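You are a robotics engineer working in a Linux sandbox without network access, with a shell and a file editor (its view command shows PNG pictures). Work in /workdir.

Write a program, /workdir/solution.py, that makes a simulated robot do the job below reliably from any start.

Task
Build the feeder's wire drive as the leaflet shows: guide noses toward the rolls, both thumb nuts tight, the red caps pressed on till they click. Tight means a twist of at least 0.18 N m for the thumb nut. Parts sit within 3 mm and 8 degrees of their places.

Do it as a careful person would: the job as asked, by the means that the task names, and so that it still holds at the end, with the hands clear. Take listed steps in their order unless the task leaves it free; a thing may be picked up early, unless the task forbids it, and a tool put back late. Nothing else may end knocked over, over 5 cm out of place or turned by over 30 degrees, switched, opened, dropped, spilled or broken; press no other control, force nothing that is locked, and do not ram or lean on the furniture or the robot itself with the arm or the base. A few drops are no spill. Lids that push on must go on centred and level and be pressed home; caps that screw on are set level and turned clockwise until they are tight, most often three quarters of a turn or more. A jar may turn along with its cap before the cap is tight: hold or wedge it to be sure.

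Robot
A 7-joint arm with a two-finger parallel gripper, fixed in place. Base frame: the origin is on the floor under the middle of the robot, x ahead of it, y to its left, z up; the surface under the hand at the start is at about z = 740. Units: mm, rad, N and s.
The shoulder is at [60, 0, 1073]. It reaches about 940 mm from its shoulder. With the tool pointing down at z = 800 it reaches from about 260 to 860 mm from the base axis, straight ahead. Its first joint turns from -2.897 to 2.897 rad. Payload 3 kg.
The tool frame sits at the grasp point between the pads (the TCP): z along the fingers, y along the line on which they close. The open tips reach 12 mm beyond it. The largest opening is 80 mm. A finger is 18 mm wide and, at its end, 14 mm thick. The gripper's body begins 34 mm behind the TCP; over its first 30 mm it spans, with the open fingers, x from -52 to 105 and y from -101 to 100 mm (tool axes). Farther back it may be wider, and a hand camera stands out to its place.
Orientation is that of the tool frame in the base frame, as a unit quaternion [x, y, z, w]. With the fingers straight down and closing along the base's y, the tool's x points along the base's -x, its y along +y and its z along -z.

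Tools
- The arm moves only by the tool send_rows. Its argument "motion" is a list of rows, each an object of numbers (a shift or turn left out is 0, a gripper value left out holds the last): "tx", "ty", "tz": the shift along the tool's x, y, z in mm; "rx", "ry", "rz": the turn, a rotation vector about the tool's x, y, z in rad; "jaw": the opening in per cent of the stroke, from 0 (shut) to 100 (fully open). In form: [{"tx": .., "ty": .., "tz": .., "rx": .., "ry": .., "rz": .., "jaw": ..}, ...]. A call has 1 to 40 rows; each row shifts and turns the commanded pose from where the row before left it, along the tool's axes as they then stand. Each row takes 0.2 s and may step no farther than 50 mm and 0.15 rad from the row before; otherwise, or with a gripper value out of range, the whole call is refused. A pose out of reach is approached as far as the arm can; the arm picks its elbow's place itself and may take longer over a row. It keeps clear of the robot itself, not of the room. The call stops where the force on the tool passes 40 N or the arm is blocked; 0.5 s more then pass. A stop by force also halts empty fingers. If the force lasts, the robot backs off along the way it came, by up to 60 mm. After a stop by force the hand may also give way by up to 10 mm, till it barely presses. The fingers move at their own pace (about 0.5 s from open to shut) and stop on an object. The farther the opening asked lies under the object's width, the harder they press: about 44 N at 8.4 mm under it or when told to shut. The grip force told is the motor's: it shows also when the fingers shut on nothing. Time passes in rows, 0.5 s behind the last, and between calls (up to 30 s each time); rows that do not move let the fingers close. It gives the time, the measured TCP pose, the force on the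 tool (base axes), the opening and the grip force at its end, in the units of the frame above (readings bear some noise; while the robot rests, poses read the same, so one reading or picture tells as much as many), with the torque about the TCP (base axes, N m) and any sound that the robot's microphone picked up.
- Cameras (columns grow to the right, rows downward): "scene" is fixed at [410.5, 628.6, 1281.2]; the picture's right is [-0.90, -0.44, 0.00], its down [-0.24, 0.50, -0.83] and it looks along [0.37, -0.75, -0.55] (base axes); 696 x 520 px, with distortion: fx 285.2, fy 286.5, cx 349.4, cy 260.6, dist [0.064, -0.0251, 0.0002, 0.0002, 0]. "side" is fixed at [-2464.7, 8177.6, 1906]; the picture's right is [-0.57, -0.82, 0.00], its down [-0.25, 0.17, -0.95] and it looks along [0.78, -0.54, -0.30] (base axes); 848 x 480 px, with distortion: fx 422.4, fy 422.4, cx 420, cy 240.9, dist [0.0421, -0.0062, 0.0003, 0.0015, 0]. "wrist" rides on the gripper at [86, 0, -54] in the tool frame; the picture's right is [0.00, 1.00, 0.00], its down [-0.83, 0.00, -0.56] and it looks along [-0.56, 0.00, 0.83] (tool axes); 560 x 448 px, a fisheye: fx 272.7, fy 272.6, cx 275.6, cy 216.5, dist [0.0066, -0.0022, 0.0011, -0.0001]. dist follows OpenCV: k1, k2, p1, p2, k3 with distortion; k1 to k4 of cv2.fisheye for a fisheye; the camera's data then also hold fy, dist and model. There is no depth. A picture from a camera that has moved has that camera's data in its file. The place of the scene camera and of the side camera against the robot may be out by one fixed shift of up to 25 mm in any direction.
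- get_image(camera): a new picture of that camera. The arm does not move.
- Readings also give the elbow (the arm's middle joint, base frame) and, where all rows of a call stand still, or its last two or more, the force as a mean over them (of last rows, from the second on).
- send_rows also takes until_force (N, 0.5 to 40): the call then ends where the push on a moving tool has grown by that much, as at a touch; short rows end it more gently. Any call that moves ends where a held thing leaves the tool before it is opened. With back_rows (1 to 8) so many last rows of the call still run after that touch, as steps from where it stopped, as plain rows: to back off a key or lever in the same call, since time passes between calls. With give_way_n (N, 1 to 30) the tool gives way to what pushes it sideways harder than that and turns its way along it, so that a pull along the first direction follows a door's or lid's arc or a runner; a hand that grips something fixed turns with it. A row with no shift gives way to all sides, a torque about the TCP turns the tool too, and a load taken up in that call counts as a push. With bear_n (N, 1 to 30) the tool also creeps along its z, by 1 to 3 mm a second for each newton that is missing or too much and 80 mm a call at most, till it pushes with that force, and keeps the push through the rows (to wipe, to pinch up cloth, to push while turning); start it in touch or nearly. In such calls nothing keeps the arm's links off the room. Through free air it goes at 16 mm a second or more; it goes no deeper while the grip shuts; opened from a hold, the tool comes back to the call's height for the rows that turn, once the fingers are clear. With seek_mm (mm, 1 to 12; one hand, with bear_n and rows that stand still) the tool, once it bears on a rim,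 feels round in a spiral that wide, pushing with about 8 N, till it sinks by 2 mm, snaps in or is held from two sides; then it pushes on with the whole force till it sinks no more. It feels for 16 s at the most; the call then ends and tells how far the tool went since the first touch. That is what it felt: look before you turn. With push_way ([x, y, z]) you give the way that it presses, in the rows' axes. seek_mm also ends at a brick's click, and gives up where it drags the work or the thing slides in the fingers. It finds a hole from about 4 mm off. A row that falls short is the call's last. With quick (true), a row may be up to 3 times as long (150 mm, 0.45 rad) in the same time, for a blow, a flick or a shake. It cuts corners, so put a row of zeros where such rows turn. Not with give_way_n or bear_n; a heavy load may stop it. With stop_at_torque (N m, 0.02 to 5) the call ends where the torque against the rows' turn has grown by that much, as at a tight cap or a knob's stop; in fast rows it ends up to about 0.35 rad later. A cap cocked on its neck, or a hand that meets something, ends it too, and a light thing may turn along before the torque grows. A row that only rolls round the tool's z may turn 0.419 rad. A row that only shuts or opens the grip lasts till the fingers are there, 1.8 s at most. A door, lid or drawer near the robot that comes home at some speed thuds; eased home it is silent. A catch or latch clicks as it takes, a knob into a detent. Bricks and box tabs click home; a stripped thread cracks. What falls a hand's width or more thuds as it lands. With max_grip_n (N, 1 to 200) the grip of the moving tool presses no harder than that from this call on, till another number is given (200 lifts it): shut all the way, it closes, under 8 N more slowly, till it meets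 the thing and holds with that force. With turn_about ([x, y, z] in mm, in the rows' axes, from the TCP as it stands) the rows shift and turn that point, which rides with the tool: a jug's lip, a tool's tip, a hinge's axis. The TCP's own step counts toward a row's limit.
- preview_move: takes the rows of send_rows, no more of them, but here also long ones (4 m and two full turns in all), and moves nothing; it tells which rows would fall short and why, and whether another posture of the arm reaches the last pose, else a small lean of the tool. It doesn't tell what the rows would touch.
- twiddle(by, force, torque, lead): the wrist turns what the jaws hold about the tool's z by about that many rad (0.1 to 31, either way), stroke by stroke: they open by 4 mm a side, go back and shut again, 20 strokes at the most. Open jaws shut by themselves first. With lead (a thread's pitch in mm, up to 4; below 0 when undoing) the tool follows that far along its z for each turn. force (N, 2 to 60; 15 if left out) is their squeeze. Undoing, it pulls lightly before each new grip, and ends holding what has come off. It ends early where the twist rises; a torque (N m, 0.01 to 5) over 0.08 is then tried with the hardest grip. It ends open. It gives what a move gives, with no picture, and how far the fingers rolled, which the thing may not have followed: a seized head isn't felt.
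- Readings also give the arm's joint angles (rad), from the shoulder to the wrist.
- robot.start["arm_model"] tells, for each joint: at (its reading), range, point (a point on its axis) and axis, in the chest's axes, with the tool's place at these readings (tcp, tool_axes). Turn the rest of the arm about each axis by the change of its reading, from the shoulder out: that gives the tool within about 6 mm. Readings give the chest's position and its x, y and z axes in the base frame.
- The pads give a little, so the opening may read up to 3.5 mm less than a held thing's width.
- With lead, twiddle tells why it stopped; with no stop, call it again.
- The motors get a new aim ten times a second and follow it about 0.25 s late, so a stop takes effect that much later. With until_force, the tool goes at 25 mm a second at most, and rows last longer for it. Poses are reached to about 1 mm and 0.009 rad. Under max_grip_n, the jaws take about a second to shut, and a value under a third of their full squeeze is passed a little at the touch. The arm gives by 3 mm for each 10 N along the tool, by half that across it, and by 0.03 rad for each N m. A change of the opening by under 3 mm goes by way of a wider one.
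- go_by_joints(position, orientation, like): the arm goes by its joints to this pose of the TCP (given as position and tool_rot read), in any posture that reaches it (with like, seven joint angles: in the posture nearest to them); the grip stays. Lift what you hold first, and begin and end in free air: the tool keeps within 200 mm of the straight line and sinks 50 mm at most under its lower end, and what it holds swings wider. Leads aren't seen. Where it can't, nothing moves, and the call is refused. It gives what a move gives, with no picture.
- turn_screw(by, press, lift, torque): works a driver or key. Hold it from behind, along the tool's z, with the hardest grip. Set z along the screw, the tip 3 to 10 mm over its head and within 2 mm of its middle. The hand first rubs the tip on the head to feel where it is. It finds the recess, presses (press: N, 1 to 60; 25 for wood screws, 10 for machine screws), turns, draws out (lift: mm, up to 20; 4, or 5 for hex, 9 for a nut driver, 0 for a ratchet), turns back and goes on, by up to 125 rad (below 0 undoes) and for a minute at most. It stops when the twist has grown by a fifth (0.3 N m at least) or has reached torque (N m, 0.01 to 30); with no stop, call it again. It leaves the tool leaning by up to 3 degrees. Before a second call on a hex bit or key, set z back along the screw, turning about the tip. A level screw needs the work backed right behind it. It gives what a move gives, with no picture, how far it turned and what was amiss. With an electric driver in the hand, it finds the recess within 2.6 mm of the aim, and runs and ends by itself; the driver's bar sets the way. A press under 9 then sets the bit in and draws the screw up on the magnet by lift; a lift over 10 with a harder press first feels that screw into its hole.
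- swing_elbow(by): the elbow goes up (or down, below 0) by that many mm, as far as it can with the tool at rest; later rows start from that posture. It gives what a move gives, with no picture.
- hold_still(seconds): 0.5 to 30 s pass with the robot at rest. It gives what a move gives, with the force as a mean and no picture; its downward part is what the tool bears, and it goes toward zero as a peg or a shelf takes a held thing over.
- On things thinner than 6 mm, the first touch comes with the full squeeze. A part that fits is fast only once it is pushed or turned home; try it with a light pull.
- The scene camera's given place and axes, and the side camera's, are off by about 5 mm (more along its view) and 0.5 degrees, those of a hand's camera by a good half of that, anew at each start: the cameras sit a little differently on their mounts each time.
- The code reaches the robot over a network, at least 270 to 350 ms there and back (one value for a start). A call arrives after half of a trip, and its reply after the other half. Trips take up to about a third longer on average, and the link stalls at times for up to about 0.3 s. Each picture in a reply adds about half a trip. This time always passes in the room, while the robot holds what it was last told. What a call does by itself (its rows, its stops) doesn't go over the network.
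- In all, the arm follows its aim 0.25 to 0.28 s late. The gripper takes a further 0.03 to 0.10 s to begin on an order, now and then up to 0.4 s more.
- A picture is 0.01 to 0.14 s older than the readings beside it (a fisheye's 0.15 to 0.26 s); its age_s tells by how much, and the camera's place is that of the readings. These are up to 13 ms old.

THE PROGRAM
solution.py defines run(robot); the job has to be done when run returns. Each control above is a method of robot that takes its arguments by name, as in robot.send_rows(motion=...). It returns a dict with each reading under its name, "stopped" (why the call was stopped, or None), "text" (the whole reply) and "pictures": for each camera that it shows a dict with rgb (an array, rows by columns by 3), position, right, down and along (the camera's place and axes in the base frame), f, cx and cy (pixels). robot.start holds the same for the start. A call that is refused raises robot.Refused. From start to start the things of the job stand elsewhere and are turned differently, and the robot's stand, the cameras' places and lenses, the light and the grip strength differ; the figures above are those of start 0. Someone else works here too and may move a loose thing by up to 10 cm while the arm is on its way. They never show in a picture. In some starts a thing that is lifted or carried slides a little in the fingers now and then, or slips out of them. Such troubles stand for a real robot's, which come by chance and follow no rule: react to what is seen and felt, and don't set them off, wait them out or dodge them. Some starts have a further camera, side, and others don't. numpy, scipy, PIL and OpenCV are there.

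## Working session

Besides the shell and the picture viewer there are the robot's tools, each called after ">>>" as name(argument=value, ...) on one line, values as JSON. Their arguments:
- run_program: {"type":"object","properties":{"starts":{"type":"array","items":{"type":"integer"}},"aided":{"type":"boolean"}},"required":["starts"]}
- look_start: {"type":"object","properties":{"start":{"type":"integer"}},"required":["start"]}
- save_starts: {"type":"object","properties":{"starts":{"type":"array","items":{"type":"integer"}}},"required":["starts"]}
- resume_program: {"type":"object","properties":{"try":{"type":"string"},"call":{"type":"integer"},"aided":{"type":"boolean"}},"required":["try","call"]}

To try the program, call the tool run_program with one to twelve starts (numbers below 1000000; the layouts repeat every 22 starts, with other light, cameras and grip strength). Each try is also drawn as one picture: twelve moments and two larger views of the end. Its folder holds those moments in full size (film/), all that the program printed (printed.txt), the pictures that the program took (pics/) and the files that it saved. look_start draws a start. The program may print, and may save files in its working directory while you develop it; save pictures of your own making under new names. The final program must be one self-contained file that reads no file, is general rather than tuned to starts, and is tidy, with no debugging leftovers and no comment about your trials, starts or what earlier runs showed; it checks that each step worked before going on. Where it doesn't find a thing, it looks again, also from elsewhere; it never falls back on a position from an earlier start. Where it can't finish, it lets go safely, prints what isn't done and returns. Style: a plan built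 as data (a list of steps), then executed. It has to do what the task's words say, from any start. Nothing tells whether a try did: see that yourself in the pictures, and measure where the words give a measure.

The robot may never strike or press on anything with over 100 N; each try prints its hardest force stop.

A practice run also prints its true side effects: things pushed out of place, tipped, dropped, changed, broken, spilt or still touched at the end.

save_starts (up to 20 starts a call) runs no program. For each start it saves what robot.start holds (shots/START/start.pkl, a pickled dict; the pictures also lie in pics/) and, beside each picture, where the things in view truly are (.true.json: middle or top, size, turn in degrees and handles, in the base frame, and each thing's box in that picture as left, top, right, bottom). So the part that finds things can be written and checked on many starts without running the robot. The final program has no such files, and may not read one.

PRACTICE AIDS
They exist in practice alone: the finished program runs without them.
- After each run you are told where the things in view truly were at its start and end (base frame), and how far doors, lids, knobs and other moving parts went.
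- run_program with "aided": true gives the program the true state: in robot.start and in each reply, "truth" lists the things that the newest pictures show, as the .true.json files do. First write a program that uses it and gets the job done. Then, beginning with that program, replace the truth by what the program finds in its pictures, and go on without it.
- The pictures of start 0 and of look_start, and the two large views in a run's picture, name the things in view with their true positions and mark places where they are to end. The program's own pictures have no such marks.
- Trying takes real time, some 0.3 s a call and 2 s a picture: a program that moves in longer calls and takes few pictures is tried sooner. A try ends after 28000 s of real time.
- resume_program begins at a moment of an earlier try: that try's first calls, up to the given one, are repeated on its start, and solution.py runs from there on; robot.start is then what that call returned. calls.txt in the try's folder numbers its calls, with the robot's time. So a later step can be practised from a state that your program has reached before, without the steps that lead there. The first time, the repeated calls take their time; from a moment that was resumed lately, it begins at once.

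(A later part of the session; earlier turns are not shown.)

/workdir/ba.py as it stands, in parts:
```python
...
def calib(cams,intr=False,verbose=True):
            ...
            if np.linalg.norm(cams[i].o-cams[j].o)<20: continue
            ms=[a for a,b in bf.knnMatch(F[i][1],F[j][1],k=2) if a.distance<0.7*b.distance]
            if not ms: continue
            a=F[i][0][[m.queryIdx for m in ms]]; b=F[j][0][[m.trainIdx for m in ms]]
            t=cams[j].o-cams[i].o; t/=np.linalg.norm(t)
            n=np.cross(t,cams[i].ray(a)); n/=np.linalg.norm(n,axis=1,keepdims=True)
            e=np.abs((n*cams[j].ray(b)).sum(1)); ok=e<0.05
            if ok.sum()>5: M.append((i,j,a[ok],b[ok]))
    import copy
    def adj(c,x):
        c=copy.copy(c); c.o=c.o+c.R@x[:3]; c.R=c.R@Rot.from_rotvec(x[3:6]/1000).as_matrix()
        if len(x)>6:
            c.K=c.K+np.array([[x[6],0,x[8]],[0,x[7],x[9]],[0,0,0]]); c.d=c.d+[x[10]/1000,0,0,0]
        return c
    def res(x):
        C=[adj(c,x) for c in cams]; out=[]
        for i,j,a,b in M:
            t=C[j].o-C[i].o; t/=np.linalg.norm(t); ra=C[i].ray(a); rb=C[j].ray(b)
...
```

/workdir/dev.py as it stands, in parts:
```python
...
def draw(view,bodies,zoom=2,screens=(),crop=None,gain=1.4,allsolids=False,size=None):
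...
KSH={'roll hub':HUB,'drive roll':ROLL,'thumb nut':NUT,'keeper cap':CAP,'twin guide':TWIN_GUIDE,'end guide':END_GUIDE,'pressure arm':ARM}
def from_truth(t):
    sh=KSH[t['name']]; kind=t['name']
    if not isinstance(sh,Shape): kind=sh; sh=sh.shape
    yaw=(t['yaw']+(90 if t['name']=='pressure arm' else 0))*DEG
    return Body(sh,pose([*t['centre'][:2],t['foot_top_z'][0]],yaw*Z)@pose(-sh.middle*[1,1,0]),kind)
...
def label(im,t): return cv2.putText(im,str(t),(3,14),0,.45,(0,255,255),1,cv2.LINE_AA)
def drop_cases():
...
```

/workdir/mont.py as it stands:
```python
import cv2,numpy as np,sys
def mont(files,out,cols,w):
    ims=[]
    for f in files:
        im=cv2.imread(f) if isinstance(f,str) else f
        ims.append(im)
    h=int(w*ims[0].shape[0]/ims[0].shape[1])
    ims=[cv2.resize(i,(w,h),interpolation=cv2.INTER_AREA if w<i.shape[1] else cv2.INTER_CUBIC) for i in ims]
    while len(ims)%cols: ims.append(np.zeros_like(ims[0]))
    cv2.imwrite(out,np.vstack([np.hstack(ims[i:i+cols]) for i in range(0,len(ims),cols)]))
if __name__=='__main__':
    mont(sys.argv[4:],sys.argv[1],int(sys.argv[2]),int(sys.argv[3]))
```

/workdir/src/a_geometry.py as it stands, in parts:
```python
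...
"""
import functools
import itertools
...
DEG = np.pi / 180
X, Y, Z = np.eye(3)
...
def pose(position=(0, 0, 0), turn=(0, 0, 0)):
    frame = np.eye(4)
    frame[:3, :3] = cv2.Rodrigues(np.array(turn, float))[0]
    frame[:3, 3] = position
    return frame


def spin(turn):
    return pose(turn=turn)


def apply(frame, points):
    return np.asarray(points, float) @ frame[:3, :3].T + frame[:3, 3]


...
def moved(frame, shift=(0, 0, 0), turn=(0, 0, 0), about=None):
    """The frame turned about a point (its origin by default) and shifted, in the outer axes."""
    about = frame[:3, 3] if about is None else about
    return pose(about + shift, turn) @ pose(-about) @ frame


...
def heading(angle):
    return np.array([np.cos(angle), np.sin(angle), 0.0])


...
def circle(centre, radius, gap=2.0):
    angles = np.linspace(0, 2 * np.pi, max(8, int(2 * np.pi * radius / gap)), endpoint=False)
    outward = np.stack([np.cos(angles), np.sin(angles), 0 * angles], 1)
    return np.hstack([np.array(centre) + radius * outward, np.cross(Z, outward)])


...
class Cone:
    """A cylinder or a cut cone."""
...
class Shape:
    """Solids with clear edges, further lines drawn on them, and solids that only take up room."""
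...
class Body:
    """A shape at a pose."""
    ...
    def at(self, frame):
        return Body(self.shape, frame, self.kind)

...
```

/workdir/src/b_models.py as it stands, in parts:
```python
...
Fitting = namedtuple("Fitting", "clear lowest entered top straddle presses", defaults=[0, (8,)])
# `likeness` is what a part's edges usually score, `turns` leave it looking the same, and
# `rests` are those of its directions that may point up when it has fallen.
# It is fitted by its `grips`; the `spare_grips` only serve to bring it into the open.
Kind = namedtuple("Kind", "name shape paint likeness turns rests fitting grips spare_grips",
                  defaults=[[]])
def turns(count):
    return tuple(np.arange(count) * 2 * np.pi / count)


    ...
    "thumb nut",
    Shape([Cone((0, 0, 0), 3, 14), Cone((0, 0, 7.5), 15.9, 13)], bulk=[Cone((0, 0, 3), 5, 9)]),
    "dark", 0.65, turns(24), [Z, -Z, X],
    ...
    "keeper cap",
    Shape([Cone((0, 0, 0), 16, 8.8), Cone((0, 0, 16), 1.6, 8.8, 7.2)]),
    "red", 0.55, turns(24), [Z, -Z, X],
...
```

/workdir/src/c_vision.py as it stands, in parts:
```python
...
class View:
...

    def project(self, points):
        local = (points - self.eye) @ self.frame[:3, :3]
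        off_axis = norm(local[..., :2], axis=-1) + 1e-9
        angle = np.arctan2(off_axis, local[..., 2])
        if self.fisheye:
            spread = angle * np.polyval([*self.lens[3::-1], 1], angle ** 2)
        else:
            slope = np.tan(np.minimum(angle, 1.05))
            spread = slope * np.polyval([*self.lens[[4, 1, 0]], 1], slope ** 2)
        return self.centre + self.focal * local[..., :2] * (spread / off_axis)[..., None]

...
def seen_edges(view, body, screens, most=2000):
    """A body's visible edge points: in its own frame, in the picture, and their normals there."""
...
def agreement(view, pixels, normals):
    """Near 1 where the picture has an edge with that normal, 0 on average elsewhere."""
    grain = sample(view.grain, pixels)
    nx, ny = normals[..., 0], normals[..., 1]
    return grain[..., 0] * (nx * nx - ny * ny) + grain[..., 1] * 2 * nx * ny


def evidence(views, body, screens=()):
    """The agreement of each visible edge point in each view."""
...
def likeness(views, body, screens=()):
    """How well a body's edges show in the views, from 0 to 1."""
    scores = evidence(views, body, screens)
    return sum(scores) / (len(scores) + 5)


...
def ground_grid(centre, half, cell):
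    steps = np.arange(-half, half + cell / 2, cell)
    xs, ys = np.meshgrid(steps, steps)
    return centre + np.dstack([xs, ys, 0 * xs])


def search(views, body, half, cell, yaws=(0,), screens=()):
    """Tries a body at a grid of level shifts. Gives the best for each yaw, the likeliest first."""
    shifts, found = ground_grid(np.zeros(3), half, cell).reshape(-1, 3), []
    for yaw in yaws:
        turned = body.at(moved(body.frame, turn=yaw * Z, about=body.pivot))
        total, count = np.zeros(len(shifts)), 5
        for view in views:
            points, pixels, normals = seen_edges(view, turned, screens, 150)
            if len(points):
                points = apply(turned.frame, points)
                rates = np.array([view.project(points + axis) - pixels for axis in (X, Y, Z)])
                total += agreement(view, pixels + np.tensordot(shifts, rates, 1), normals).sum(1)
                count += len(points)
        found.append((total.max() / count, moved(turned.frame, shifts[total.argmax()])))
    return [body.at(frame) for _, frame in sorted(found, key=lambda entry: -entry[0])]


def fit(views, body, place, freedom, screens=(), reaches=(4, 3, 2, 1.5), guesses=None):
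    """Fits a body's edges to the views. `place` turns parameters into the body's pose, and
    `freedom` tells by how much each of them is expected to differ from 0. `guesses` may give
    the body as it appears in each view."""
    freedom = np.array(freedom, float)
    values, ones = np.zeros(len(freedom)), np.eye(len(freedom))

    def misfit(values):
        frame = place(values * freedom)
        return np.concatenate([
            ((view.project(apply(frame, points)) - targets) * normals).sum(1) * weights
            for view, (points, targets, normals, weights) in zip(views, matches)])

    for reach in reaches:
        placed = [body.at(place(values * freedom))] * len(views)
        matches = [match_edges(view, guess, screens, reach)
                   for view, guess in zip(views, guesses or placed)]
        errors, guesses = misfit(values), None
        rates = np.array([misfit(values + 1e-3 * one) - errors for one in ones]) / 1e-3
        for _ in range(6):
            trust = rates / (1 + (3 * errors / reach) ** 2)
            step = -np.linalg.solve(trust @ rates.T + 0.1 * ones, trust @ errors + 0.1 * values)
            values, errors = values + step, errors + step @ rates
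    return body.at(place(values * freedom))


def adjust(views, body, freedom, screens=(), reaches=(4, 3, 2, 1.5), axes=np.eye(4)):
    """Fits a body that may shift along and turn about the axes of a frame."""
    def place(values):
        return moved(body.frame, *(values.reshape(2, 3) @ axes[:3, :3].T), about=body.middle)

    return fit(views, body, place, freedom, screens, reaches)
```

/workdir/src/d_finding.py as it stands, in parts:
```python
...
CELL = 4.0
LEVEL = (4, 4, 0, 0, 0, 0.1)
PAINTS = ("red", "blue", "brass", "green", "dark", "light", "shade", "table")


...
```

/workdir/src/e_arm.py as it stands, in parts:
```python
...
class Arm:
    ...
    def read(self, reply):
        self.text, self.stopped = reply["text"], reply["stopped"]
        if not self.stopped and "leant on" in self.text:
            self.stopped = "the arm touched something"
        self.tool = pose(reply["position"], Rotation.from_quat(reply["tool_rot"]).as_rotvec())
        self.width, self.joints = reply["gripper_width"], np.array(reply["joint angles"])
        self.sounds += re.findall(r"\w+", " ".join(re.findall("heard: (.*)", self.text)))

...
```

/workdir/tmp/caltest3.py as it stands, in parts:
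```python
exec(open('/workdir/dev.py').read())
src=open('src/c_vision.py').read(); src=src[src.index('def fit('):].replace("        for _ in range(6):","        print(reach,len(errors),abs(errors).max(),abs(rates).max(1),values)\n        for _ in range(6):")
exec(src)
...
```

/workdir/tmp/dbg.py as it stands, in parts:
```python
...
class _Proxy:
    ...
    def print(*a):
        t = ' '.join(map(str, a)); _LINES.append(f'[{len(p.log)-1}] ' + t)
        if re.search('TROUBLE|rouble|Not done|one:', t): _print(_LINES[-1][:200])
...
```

View /workdir/tmp/v.png

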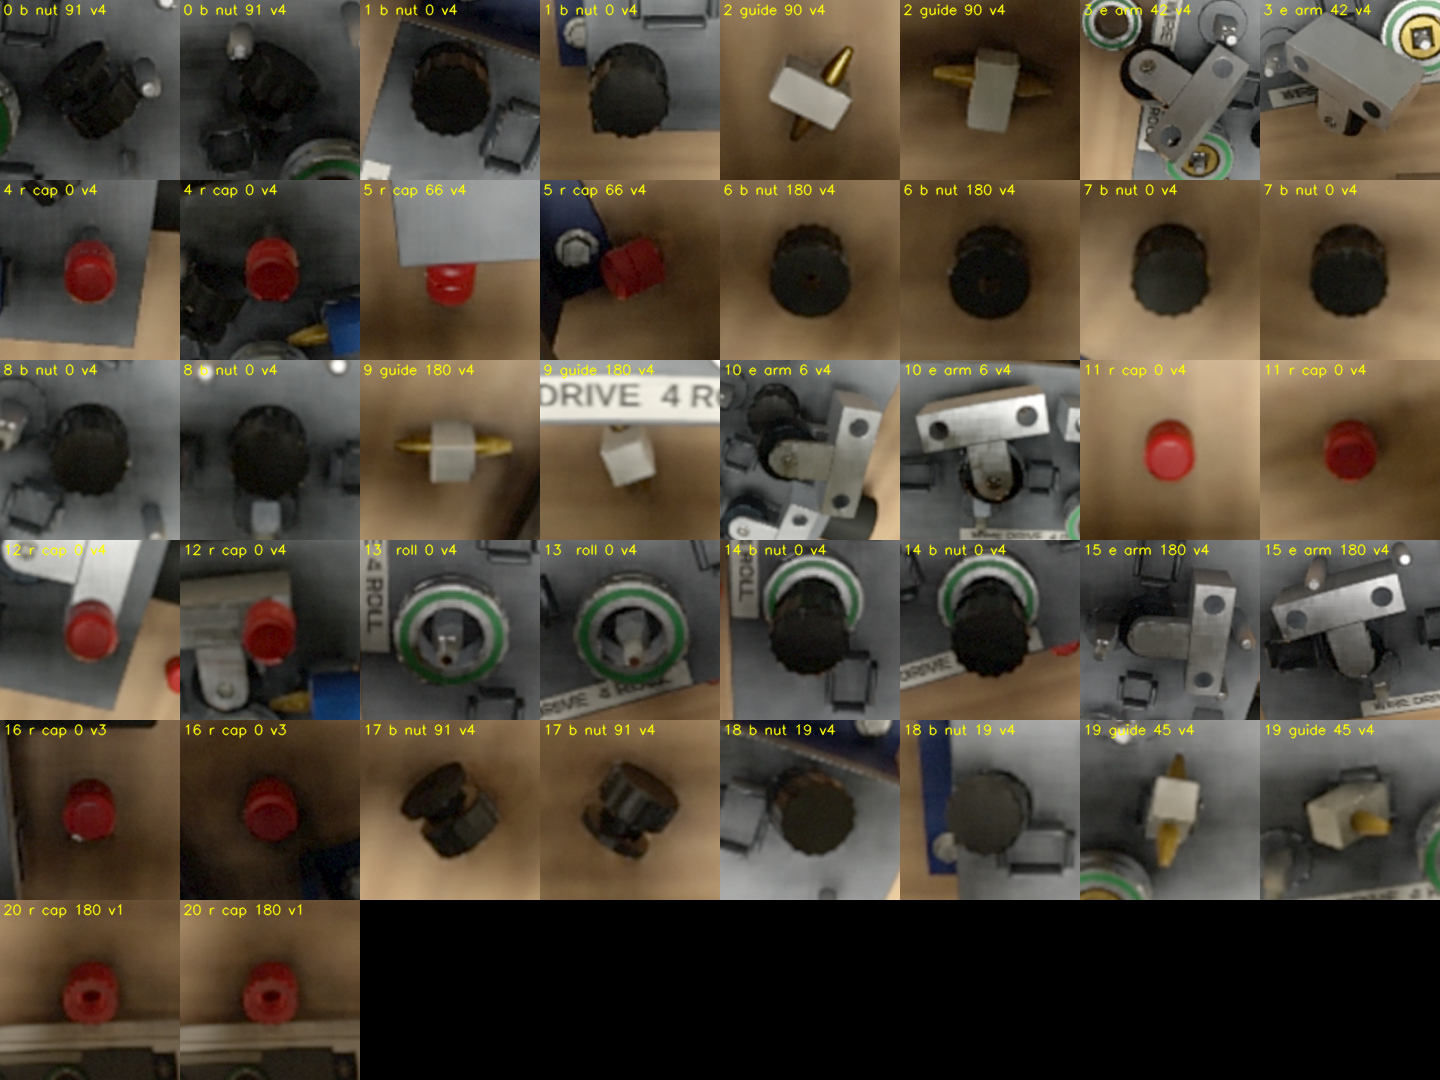

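```bash
cd /workdir && python3 - <<'E'
p='src/b_models.py'; s=open(p).read()
import re
s=s.replace(' turns rests fitting',' turns fitting').replace(""", `turns` leave it looking the same, and
# `rests` are those of its directions that may point up when it has fallen.
""",""", and `turns` leave it looking the same.
""")
s=re.sub(r'(turns\(\d+\)), \[Z, -Z.*\],\n',r'\1,\n',s)
s=s.replace("Shape([Cone((0, 0, 0), 3, 14), Cone((0, 0, 7.5), 15.9, 13)], bulk=[Cone((0, 0, 3), 5, 9)]),","Shape([Cone((0, 0, 0), 4, 14), Cone((0, 0, 11), 12.5, 13)],\n          [circle((0, 0, 0), 3.5)], [Cone((0, 0, 4), 7, 8)]),")
s=s.replace("Cone((0, 0, 16), 1.6, 8.8, 7.2)]),","Cone((0, 0, 16), 1.6, 8.8, 7.2)], [circle((0, 0, 0), 4)]),")
open(p,'w').write(s)
p='src/d_finding.py'; s=open(p).read()
s=s.rstrip('\n')+'''


def attitudes(kind, step):
    """Orientations of a part, about a step apart, that all look different."""
    for tilt in np.linspace(0, np.pi, 1 + 2 * round(np.pi / 2 / step)):
        for way in turns(max(1, round(2 * np.pi * np.sin(tilt) / step))):
            for roll in np.arange(0, 2 * np.pi / len(kind.turns) - 0.1, step):
                yield spin(tilt * heading(way)) @ spin(roll * Z)


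def locate_fallen(views, kind, centre, screens):
    """Fits a part that may lie any way up near a point. Gives a score near 1 and the part."""
    shape, size = kind.shape, kind.shape.radius
    soft = [view.softened(0.07 * size * view.focal[0] / norm(view.eye - centre)) for view in views]
    shifts = np.array(list(itertools.product(np.linspace(-0.6, 0.6, 9) * size, repeat=3)))
    bodies = [Body(shape, pose(centre) @ turn @ pose(-shape.middle), kind)
              for turn in attitudes(kind, 22.5 * DEG)]
    guesses = sorted((best_shift(soft, body, shifts, (), 60) for body in bodies),
                     key=lambda entry: -entry[0])

    def fitted(guess):
        return adjust(views, guess, FREE, screens, (6, 4, 3, 2, 1.5))

    def merit(part):
        return sum(np.array(evidence(views, part, screens)) - 0.15)

    best = max((fitted(guess) for _, guess in guesses[:20]), key=merit)
    flips = [pose(shape.middle * Z, np.pi * axis) @ pose(-shape.middle * Z) for axis in (X, Y, Z)]
    fits = [best] + [fitted(best.at(best.frame @ flip)) for flip in flips]
    best = max(fits, key=merit)
    DBG.append([(round(merit(f)), round(float(f.frame[:3,2]@best.frame[:3,2]),1)) for f in fits])
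    return likeness(views, best, screens) / kind.likeness, best
DBG=[]
'''
s=s.replace("LEVEL = (4, 4, 0, 0, 0, 0.1)\n","LEVEL = (4, 4, 0, 0, 0, 0.1)\nFREE = (4, 4, 4, 0.3, 0.3, 0.3)\n")
open(p,'w').write(s)
p='src/c_vision.py'; s=open(p).read()
a=s.index('def search('); b=s.index('def fit(')
s=s[:a]+'''def best_shift(views, body, shifts, screens, most=150):
    """Tries a body at small shifts. Gives the best likeness and the body there."""
    total, count = np.zeros(len(shifts)), 5
    for view in views:
        points, pixels, normals = seen_edges(view, body, screens, most)
        if len(points):
            points = apply(body.frame, points)
            rates = np.array([view.project(points + axis) - pixels for axis in (X, Y, Z)])
            total += agreement(view, pixels + np.tensordot(shifts, rates, 1), normals).sum(1)
            count += len(points)
    return total.max() / count, body.at(moved(body.frame, shifts[total.argmax()]))


def search(views, body, half, cell, yaws=(0,), screens=()):
    """Tries a body at a grid of level shifts. Gives the best for each yaw, the likeliest first."""
    shifts = ground_grid(np.zeros(3), half, cell).reshape(-1, 3)
    turned = [body.at(moved(body.frame, turn=yaw * Z, about=body.pivot)) for yaw in yaws]
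    found = [best_shift(views, guess, shifts, screens) for guess in turned]
    return [guess for _, guess in sorted(found, key=lambda entry: -entry[0])]


'''+s[b:]
s=s.replace('''    def project(self''','''    def softened(self, pixels):
        """The view with its edges spread out, for a coarse search."""
        view = copy.copy(self)
        view.grain = cv2.GaussianBlur(self.grain, (0, 0), pixels)
        return view

    def project(self''')
open(p,'w').write(s)
p='src/a_geometry.py'; s=open(p).read()
s=s.replace("import functools","import copy\nimport functools")
open(p,'w').write(s)
E
cat > tmp/falltest.py <<'E'
exec(open('/workdir/dev.py').read())
import sys
ims=[]; sel=[int(a) for a in sys.argv[1:]]; res={}
for n,(r,views,t,others) in enumerate(drop_cases()):
    if sel and n not in sel: continue
    k=KSH[t['name']]; t0=time.time(); sc=r.fixed+[from_truth(o) for o in others if o['tilt']<3]; c=np.array(t['centre'])
    s,b=locate_fallen(views,k,c+[3,-3,2],sc); res[n]=b.frame
    print(n,k.name[-5:],'%.0fs %.2f'%(time.time()-t0,s),t['tilt'],round(np.arccos(b.frame[2,2])/DEG),(b.middle-c).round(),DBG[-1],flush=True)
    ims.append(label(draw(views[0],[b],crop=(c,45 if 'arm' in t['name'] else 28),size=200,gain=1.6),n))
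mont(ims,'tmp/v.png',7,200); pickle.dump(res,open('tmp/fall.pkl','wb'))
E
python3 tmp/falltest.py
```

```text
0 b nut 2s 0.27 91 92 [ 0. -0. -1.] [(15, 1.0), (9, -1.0), (9, -1.0), (15, 1.0)]
1 b nut 2s 0.76 0 2 [-0.  0. -1.] [(138, 1.0), (75, -1.0), (76, -1.0), (138, 1.0)]
2 guide 3s 1.29 90 89 [ 0. -0. -0.] [(198, 1.0), (125, -1.0), (124, -1.0), (199, 1.0)]
3 e arm 10s 0.40 42 91 [ 30. -28. -12.] [(80, 1.0), (58, -1.0), (-42, -1.0), (72, 1.0)]
4 r cap 2s 1.01 0 1 [ 0. -0. -1.] [(175, 1.0), (122, -1.0), (122, -1.0), (174, 1.0)]
5 r cap 2s 0.62 66 118 [ 1. -1.  0.] [(66, 1.0), (38, -1.0), (38, -1.0), (63, 1.0)]
6 b nut 1s 0.75 180 1 [-0.  0.  1.] [(166, 1.0), (124, -1.0), (126, -1.0), (164, 1.0)]
7 b nut 1s 0.98 0 1 [-0.  0. -1.] [(241, 1.0), (142, -1.0), (140, -1.0), (241, 1.0)]
8 b nut 2s 0.62 0 1 [-0.  0. -1.] [(101, 1.0), (26, -1.0), (27, -1.0), (99, 1.0)]
9 guide 3s 1.11 180 179 [ 1.  1. -1.] [(138, 1.0), (101, -1.0), (97, -1.0), (139, 1.0)]
10 e arm 10s 0.89 6 6 [ 0.  0. -0.] [(520, 1.0), (345, -1.0), (227, -1.0), (190, 1.0)]
11 r cap 1s 1.15 0 1 [-0. -0. -1.] [(207, 1.0), (143, -1.0), (144, -1.0), (207, 1.0)]
12 r cap 2s 0.97 0 3 [-0.  0. -1.] [(161, 1.0), (120, -1.0), (120, -1.0), (158, 1.0)]
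13  roll 2s 0.87 0 1 [-0. -0. -1.] [(487, 1.0), (239, -1.0), (239, -1.0), (481, 1.0)]
14 b nut 2s 0.82 0 1 [-0.  0. -1.] [(188, 1.0), (119, -1.0), (119, -1.0), (188, 1.0)]
15 e arm 11s 0.80 180 1 [ 1. -0. -0.] [(412, 1.0), (338, -1.0), (246, -1.0), (193, 1.0)]
16 r cap 1s 0.89 0 1 [-0.  0.  0.] [(87, 1.0), (60, -1.0), (59, -1.0), (87, 1.0)]
17 b nut 2s 0.49 91 26 [-0. -2. -4.] [(82, 1.0), (45, -1.0), (45, -1.0), (66, 1.0)]
18 b nut 2s 0.76 19 17 [-1. -0. -1.] [(156, 1.0), (109, -1.0), (109, -1.0), (158, 1.0)]
19 guide 4s 1.27 45 43 [-0. -0.  1.] [(167, 1.0), (96, -1.0), (95, -1.0), (166, 1.0)]
20 r cap 0s 0.88 180 3 [-1.  0.  5.] [(38, 1.0), (27, -1.0), (26, -1.0), (36, 1.0)]
```

View /workdir/tmp/v.png

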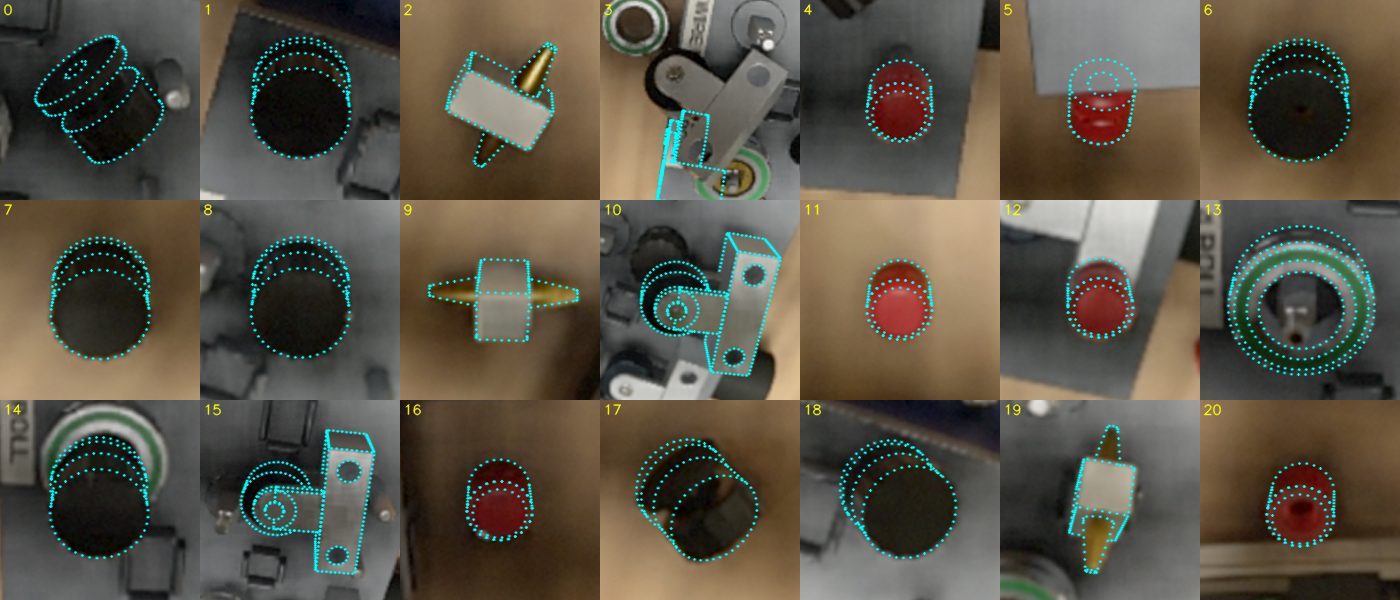

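```bash
cd /workdir && wc -l src/*.py && cat build.sh && cat src/a_*.py src/b_*.py
```

```text
  248 src/a_geometry.py
  134 src/b_models.py
  178 src/c_vision.py
  186 src/d_finding.py
  178 src/e_arm.py
   45 src/f_eye.py
  240 src/g_bench.py
  359 src/h_job.py
 1568 total
#!/bin/bash
# usage: build.sh [extra files appended]
cd /workdir; cat src/[a-y]_*.py "$@" > solution.py; python3 -m py_compile solution.py
"""Builds the feeder's wire drive: hubs, rolls, thumb nuts, guides, pressure arms, caps.

Every thing is a set of boxes and cones. The same models serve to find the things in the wrist
camera's pictures and to keep the hand clear of them. Units: mm, rad, N. Poses are 4 x 4 matrices.
"""
import copy
import functools
import itertools
import re
from collections import namedtuple

import cv2
import numpy as np
from numpy.linalg import inv, norm
from scipy.spatial.transform import Rotation

DEG = np.pi / 180
X, Y, Z = np.eye(3)


# ---------------------------------------------------------------------------------- geometry

def pose(position=(0, 0, 0), turn=(0, 0, 0)):
    frame = np.eye(4)
    frame[:3, :3] = cv2.Rodrigues(np.array(turn, float))[0]
    frame[:3, 3] = position
    return frame


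def spin(turn):
    return pose(turn=turn)


def apply(frame, points):
    return np.asarray(points, float) @ frame[:3, :3].T + frame[:3, 3]


def rotvec(frame):
    return Rotation.from_matrix(frame[:3, :3]).as_rotvec()


def moved(frame, shift=(0, 0, 0), turn=(0, 0, 0), about=None):
    """The frame turned about a point (its origin by default) and shifted, in the outer axes."""
    about = frame[:3, 3] if about is None else about
    return pose(about + shift, turn) @ pose(-about) @ frame


def apart(first, second):
    """Distance and angle between two poses."""
    return norm(first[:3, 3] - second[:3, 3]), norm(rotvec(inv(first) @ second))


def unit(vectors):
    return vectors / (norm(vectors, axis=-1, keepdims=True) + 1e-12)


def wrap(angle, period=2 * np.pi):
    return (angle + period / 2) % period - period / 2


def bearing(vector):
    return np.arctan2(vector[1], vector[0])


def heading(angle):
    return np.array([np.cos(angle), np.sin(angle), 0.0])


def swing(source, target):
    """The smallest rotation vector that takes one direction to another."""
    axis = np.cross(source, target)
    angle = np.arctan2(norm(axis), np.dot(source, target))
    return angle * unit(axis if norm(axis) > 1e-9 else np.cross(source, np.roll(source, 1)))


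def outline(corners, gap=2.0):
    """Points with their directions, as rows of six, along a closed polygon."""
    corners = np.array(corners, float)
    return np.vstack([segment(a, b, gap) for a, b in zip(corners, np.roll(corners, -1, 0))])


def segment(start, end, gap=2.0):
    count = int(np.clip(round(norm(end - start) / gap), 1, 50))
    share = (np.arange(count)[:, None] + 0.5) / count
    return np.hstack([start + share * (end - start), np.tile(unit(end - start), (count, 1))])


def circle(centre, radius, gap=2.0):
    angles = np.linspace(0, 2 * np.pi, max(8, int(2 * np.pi * radius / gap)), endpoint=False)
    outward = np.stack([np.cos(angles), np.sin(angles), 0 * angles], 1)
    return np.hstack([np.array(centre) + radius * outward, np.cross(Z, outward)])


def rectangle(xs, ys, z):
    return outline([(xs[0], ys[0], z), (xs[1], ys[0], z), (xs[1], ys[1], z), (xs[0], ys[1], z)])


def carried(frame, edges):
    return np.hstack([apply(frame, edges[:, :3]), edges[:, 3:] @ frame[:3, :3].T])


def slab(starts, rays, low, high):
    """Where rays enter and leave the space between two parallel planes."""
    rays = np.where(abs(rays) < 1e-9, 1e-9, rays)
    first, second = (low - starts) / rays, (high - starts) / rays
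    return np.minimum(first, second), np.maximum(first, second)


def crosses(points, eye, low, high):
    """Which lines of sight pass through a box."""
    enter, leave = slab(points, eye - points, low, high)
    return np.maximum(enter.max(-1), 0) < np.minimum(leave.min(-1), 1)


def outside(excess):
    """Signed distance from a solid, given how far a point lies beyond each pair of its faces."""
    return norm(np.maximum(excess, 0), axis=-1) + np.minimum(excess.max(-1), 0)


class Box:
    def __init__(self, xs, ys, zs):
        self.low, self.high = np.sort(np.array([xs, ys, zs], float)).T
        uprights = [segment(np.array([x, y, zs[0]]), np.array([x, y, zs[1]]))
                    for x in xs for y in ys]
        self.creases = np.vstack([rectangle(xs, ys, z) for z in zs] + uprights)
        self.hull = np.vstack([self.creases[::2, :3], list(itertools.product(xs, ys, zs))])

    def edges(self, eye):
        return self.creases

    def distance(self, points):
        return outside(np.maximum(self.low - points, points - self.high))

    def blocks(self, points, eye, skin):
        return crosses(points, eye, self.low - skin, self.high + skin)


class Cone:
    """A cylinder or a cut cone."""

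    def __init__(self, foot, length, radius, end_radius=None, axis=Z):
        self.frame = pose(foot, swing(Z, axis))
        self.back = inv(self.frame)
        self.length, self.radius = length, radius
        self.end_radius = radius if end_radius is None else end_radius
        self.slope = (self.end_radius - radius) / length
        rims = [circle((0, 0, 0), radius), circle((0, 0, length), self.end_radius)]
        sides = [self.side(angle) for angle in np.arange(0, 2 * np.pi, min(1.57, 6 / radius))]
        self.creases = carried(self.frame, np.vstack(rims))
        self.hull = np.vstack([self.creases] + sides)[::2, :3]

    def side(self, angle):
        out = heading(angle)
        line = segment(self.radius * out, self.end_radius * out + self.length * Z)
        return carried(self.frame, line)

    def edges(self, eye):
        eye = apply(self.back, eye)
        cosine = (self.radius + self.slope * eye[2]) / (norm(eye[:2]) + 1e-9)
        if abs(cosine) >= 1:
            return self.creases
        sides = [self.side(bearing(eye) + way * np.arccos(cosine)) for way in (-1, 1)]
        return np.vstack([self.creases] + sides)

    def distance(self, points):
        local = apply(self.back, points)
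        height = local[..., 2]
        radius = self.radius + self.slope * np.clip(height, 0, self.length)
        return outside(np.stack([norm(local[..., :2], axis=-1) - radius,
                                 np.maximum(-height, height - self.length)], -1))

    def blocks(self, points, eye, skin):
        starts = apply(self.back, points)
        rays = apply(self.back, eye) - starts
        enter, leave = slab(starts[:, 2], rays[:, 2], -skin, self.length + skin)
        enter, leave = np.maximum(enter, 0), np.minimum(leave, 1)
        radius, growth = self.radius + skin + self.slope * starts[:, 2], self.slope * rays[:, 2]
        nearest = ((radius * growth - (starts * rays)[:, :2].sum(1))
                   / ((rays * rays)[:, :2].sum(1) - growth ** 2 + 1e-9))
        shares = np.array([enter, leave, np.clip(nearest, enter, leave)])
        off_axis = norm(starts[:, :2] + shares[..., None] * rays[:, :2], axis=-1)
        return (enter < leave) & (off_axis < radius + growth * shares).any(0)


class Shape:
    """Solids with clear edges, further lines drawn on them, and solids that only take up room."""

    def __init__(self, solids, marks=(), bulk=()):
        self.drawn, self.marks, self.solids = list(solids), list(marks), list(solids) + list(bulk)
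        self.hull = np.vstack([solid.hull for solid in self.solids])
        self.low, self.high = self.hull.min(0), self.hull.max(0)
        self.middle = (self.low + self.high) / 2
        self.radius = norm(self.hull - self.middle, axis=1).max()

    def edges(self, eye):
        edges = np.vstack([solid.edges(eye) for solid in self.drawn] + self.marks)
        return edges[~self.blocks(edges[:, :3], eye, -0.15)]

    def distance(self, points):
        return np.min([solid.distance(points) for solid in self.solids], 0)

    def blocks(self, points, eye, skin):
        hit = crosses(points, eye, self.low - 1 - skin, self.high + 1 + skin)
        if hit.any():
            hit[hit] = np.any([solid.blocks(points[hit], eye, skin) for solid in self.solids], 0)
        return hit


class Body:
    """A shape at a pose."""

    def __init__(self, shape, frame, kind=None):
        self.shape, self.frame, self.kind = shape, frame, kind

    @property
    def middle(self):
        return apply(self.frame, self.shape.middle)

    @property
    def pivot(self):
        return apply(self.frame, self.shape.middle * Z)

    @property
    def hull(self):
        return apply(self.frame, self.shape.hull)

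    def at(self, frame):
        return Body(self.shape, frame, self.kind)

    def distance(self, points):
        return self.shape.distance(apply(inv(self.frame), points))

    def blocks(self, points, eye, skin=1.0):
        back = inv(self.frame)
        return self.shape.blocks(apply(back, points), apply(back, eye), skin)

    def gap(self, other, enough):
        """The distance between two bodies, or `enough` where it is greater than that."""
        if norm(self.middle - other.middle) > self.shape.radius + other.shape.radius + enough:
            return enough
        for first, second in ((self, other), (other, self)):
            points = apply(inv(first.frame) @ second.frame, second.shape.hull)
            extent = first.shape.high - first.shape.middle + max(enough, 0)
            points = points[(abs(points - first.shape.middle) < extent).all(1)]
            if len(points):
                enough = min(enough, first.shape.distance(points).min())
        return enough


# ------------------------------------------------------------------------------------ models

# The feeder's frame: origin on top of the plate in its middle, x away from the label, z up.
PLATE_HEIGHT = 62
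TIP = 12.0
SHAFT_X, SHAFT_Y = -27.0, 36.0
WIRE_X, POCKET_Y = -6.5, 81.0
PIN_X, SHORT_PIN_Y, TALL_PIN_Y = 38.0, 16.0, 56.0


def feeder_shape():
    solids = []
    marks = [rectangle((-62, 62), (-111, 111), 0), rectangle((-60.9, -49.5), (-50, 50), 0.3)]
    bulk = [Box((-62, 62), (-111, 111), (-8, 0)), Box((-53, 40), (-60, 60), (-50, -8)),
            Cone((20, -40, -34), 82, 22.3, axis=X)]
    for side in (-1, 1):
        y = side * SHAFT_Y
        solids += [Cone((SHAFT_X, y, 0), 3.5, 13),
                   Box((SHAFT_X - 4.9, SHAFT_X + 4.9), (y - 4.9, y + 4.9), (4, 19))]
        bulk += [Cone((SHAFT_X, y, 19), 14.5, 3),
                 Box((-58, 58), (side * 100, side * 106), (-62, -8)),
                 Box((-58, 58), (side * 100, side * 132), (-62, -58))]
        bulk += [Cone((x, side * 120, -58), 5, 7) for x in (-40, 40)]
        for y, height in ((side * SHORT_PIN_Y, 21), (side * TALL_PIN_Y, 37)):
            solids += [Cone((PIN_X, y, 0), height - 2, 3.9),
                       Cone((PIN_X, y, height - 2), 2, 3.9, 2.2)]
    for y, half in ((-POCKET_Y, 11.5), (0, 7.5), (POCKET_Y, 11.5)):
        for way in (-1, 1):
            bulk += [Box((WIRE_X + way * 7.6, WIRE_X + way * 11.6), (y - half, y + half), (0, 7)),
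                     Box((WIRE_X - 7.5, WIRE_X + 7.5),
                         (y + way * half, y + way * (half + 4)), (0, 7))]
    return Shape(solids, marks, bulk)


def nose(root, length):
    return Cone((root, 0, 17), length, 4.2, 1.5, axis=np.sign(root) * X)


@functools.lru_cache(None)
def gripper_shape(width):
    """The gripper's body and fingers, in the tool's frame."""
    solids = [Box((-17.5, 17.5), (-101, 101), (-38, -34)),
              Box((-19.7, 19.7), (-101, 101), (-50, -37)),
              Box((-25, 25), (-103, 101), (-75, -50)), Box((-31, 31), (-104, 101), (-126, -75))]
    for side in (-1, 1):
        inner = side * width / 2
        solids += [Box((-9, 9), (inner, inner + side * 14), (-8, 12)),
                   Box((-10, 10), (inner + side * 2, inner + side * 20), (-20, -8)),
                   Box((-10.5, 10.5), (inner + side * 2, inner + side * 26), (-34, -20))]
    return Shape(solids)


@functools.lru_cache(None)
def hand_shape(width):
    """The gripper with its plug, its camera and the wrist."""
    return Shape(gripper_shape(width).solids + [
        Box((-52, -19), (-17, 17), (-92, -44.5)), Box((24, 80), (-7, 7), (-100, -62)),
        Box((88, 100), (-13, 13), (-57, -48)), Box((76, 110), (-13, 13), (-84, -56)),
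        Cone((0, 0, -330), 230, 55, 45)])


FEEDER = feeder_shape()
LEAFLET_LEAN = 30 * DEG
LEAFLET = Shape([], [outline([(0, -210, 6), (0, 210, 6), (0, 210, 306), (0, -210, 306)])],
                [Box((0, 30), (-210, 210), (0, 306))])

# The point to hold, the line on which the fingers close, the width there, by how much the
# fingers may come in turned, and by how much higher they may take hold.
Grip = namedtuple("Grip", "point axis width play rise")
# Heights over a part's seat: where it is clear of it, how low it is led, and under which it
# has gone in. Then where fingertips press on it, how far apart, and with which forces in turn.
Fitting = namedtuple("Fitting", "clear lowest entered top straddle presses", defaults=[0, (8,)])
# `likeness` is what a part's edges usually score, and `turns` leave it looking the same.
# It is fitted by its `grips`; the `spare_grips` only serve to bring it into the open.
Kind = namedtuple("Kind", "name shape paint likeness turns fitting grips spare_grips",
                  defaults=[[]])


def turns(count):
    return tuple(np.arange(count) * 2 * np.pi / count)


def round_grips(height, width, rise):
    return [Grip(height * Z, heading(angle), width, 0.14, rise) for angle in turns(24)[:12]]


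HUB = Kind(
    "roll hub",
    Shape([Cone((0, 0, 0), 5.7, 17), Cone((0, 0, 5.7), 14.1, 10.7)],
          [rectangle((-5.3, 5.3), (-5.3, 5.3), z) for z in (0, 19.8)]),
    "brass", 0.65, turns(4),
    Fitting(38, -3, 8, 20 * Z, 10), round_grips(13.5, 22, 7))
ROLL = Kind(
    "drive roll",
    Shape([Cone((0, 0, 0), 14, 19.8)],
          [circle((0, 0, 0), 11.5)] + [circle((0, 0, 14), r) for r in (11.5, 14.8, 18.2)]),
    "green", 0.75, turns(24),
    Fitting(32, -3, 8, 14 * Z, 26), round_grips(8.5, 40, 6))
NUT = Kind(
    "thumb nut",
    Shape([Cone((0, 0, 0), 4, 14), Cone((0, 0, 11), 12.5, 13)],
          [circle((0, 0, 0), 3.5)], [Cone((0, 0, 4), 7, 8)]),
    "dark", 0.65, turns(24),
    Fitting(18, 3, 7.5, 24 * Z), round_grips(15, 27, 9))
CAP = Kind(
    "keeper cap",
    Shape([Cone((0, 0, 0), 16, 8.8), Cone((0, 0, 16), 1.6, 8.8, 7.2)], [circle((0, 0, 0), 4)]),
    "red", 0.55, turns(24),
    Fitting(17, 0, 5, 18 * Z, presses=(16, 22, 28)), round_grips(9.5, 18, 8))
TWIN_GUIDE = Kind(
    "twin guide",
    Shape([Box((-6.8, 6.8), (-6.8, 6.8), (0, 25.7)), nose(7, 14), nose(-7, 14)]),
    "light", 0.42, turns(2),
    Fitting(16, -3, 4, 26 * Z), [Grip(17 * Z, Y, 14, 0.7, 9)], [Grip(17 * Z, X, 42, 0.15, 2)])
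END_GUIDE = Kind(
    "end guide",
    Shape([Box((-10.7, 10.7), (-6.8, 6.8), (0, 25.7)), nose(11, 18)]),
    "blue", 0.55, turns(1),
    Fitting(16, -3, 4, 26 * Z), [Grip(17 * Z, Y, 14, 0.7, 9)],
    [Grip(17 * Z + 9 * X, X, 40, 0.2, 2)])
ARM = Kind(
    "pressure arm",
    Shape([Box((-9, 9), (-29, 29), (0, 28)), Cone((-29, 0, 9.5), 13, 15),
           Cone((-29, 0, 24), 4, 9), Box((-29, -9), (-9, 9), (24, 28)),
           Cone((-29, 0, 28), 1.2, 3.9)],
          [circle((0, y, z), 4.7) for y in (-20, 20) for z in (0, 28)],
          [Box((-36, -9), (-9, 9), (0, 8.5))]),
    "light", 0.6, turns(1),
    Fitting(45, 13, 17, 28 * Z - 3 * X), [Grip(23 * Z, Y, 58, 0.15, 5)],
    [Grip(17 * Z - 17.5 * X, X, 53, 0.25, 6)]
    + [Grip(20 * Z + side * 26 * Y, X, 18, 0.3, 8) for side in (-1, 1)]
    + [Grip(17 * Z - 29 * X, heading(yaw * DEG), 30, 0.2, 6) for yaw in (70, 90, 110)])
KINDS = [ROLL, HUB, CAP, END_GUIDE, ARM, TWIN_GUIDE, NUT]
```

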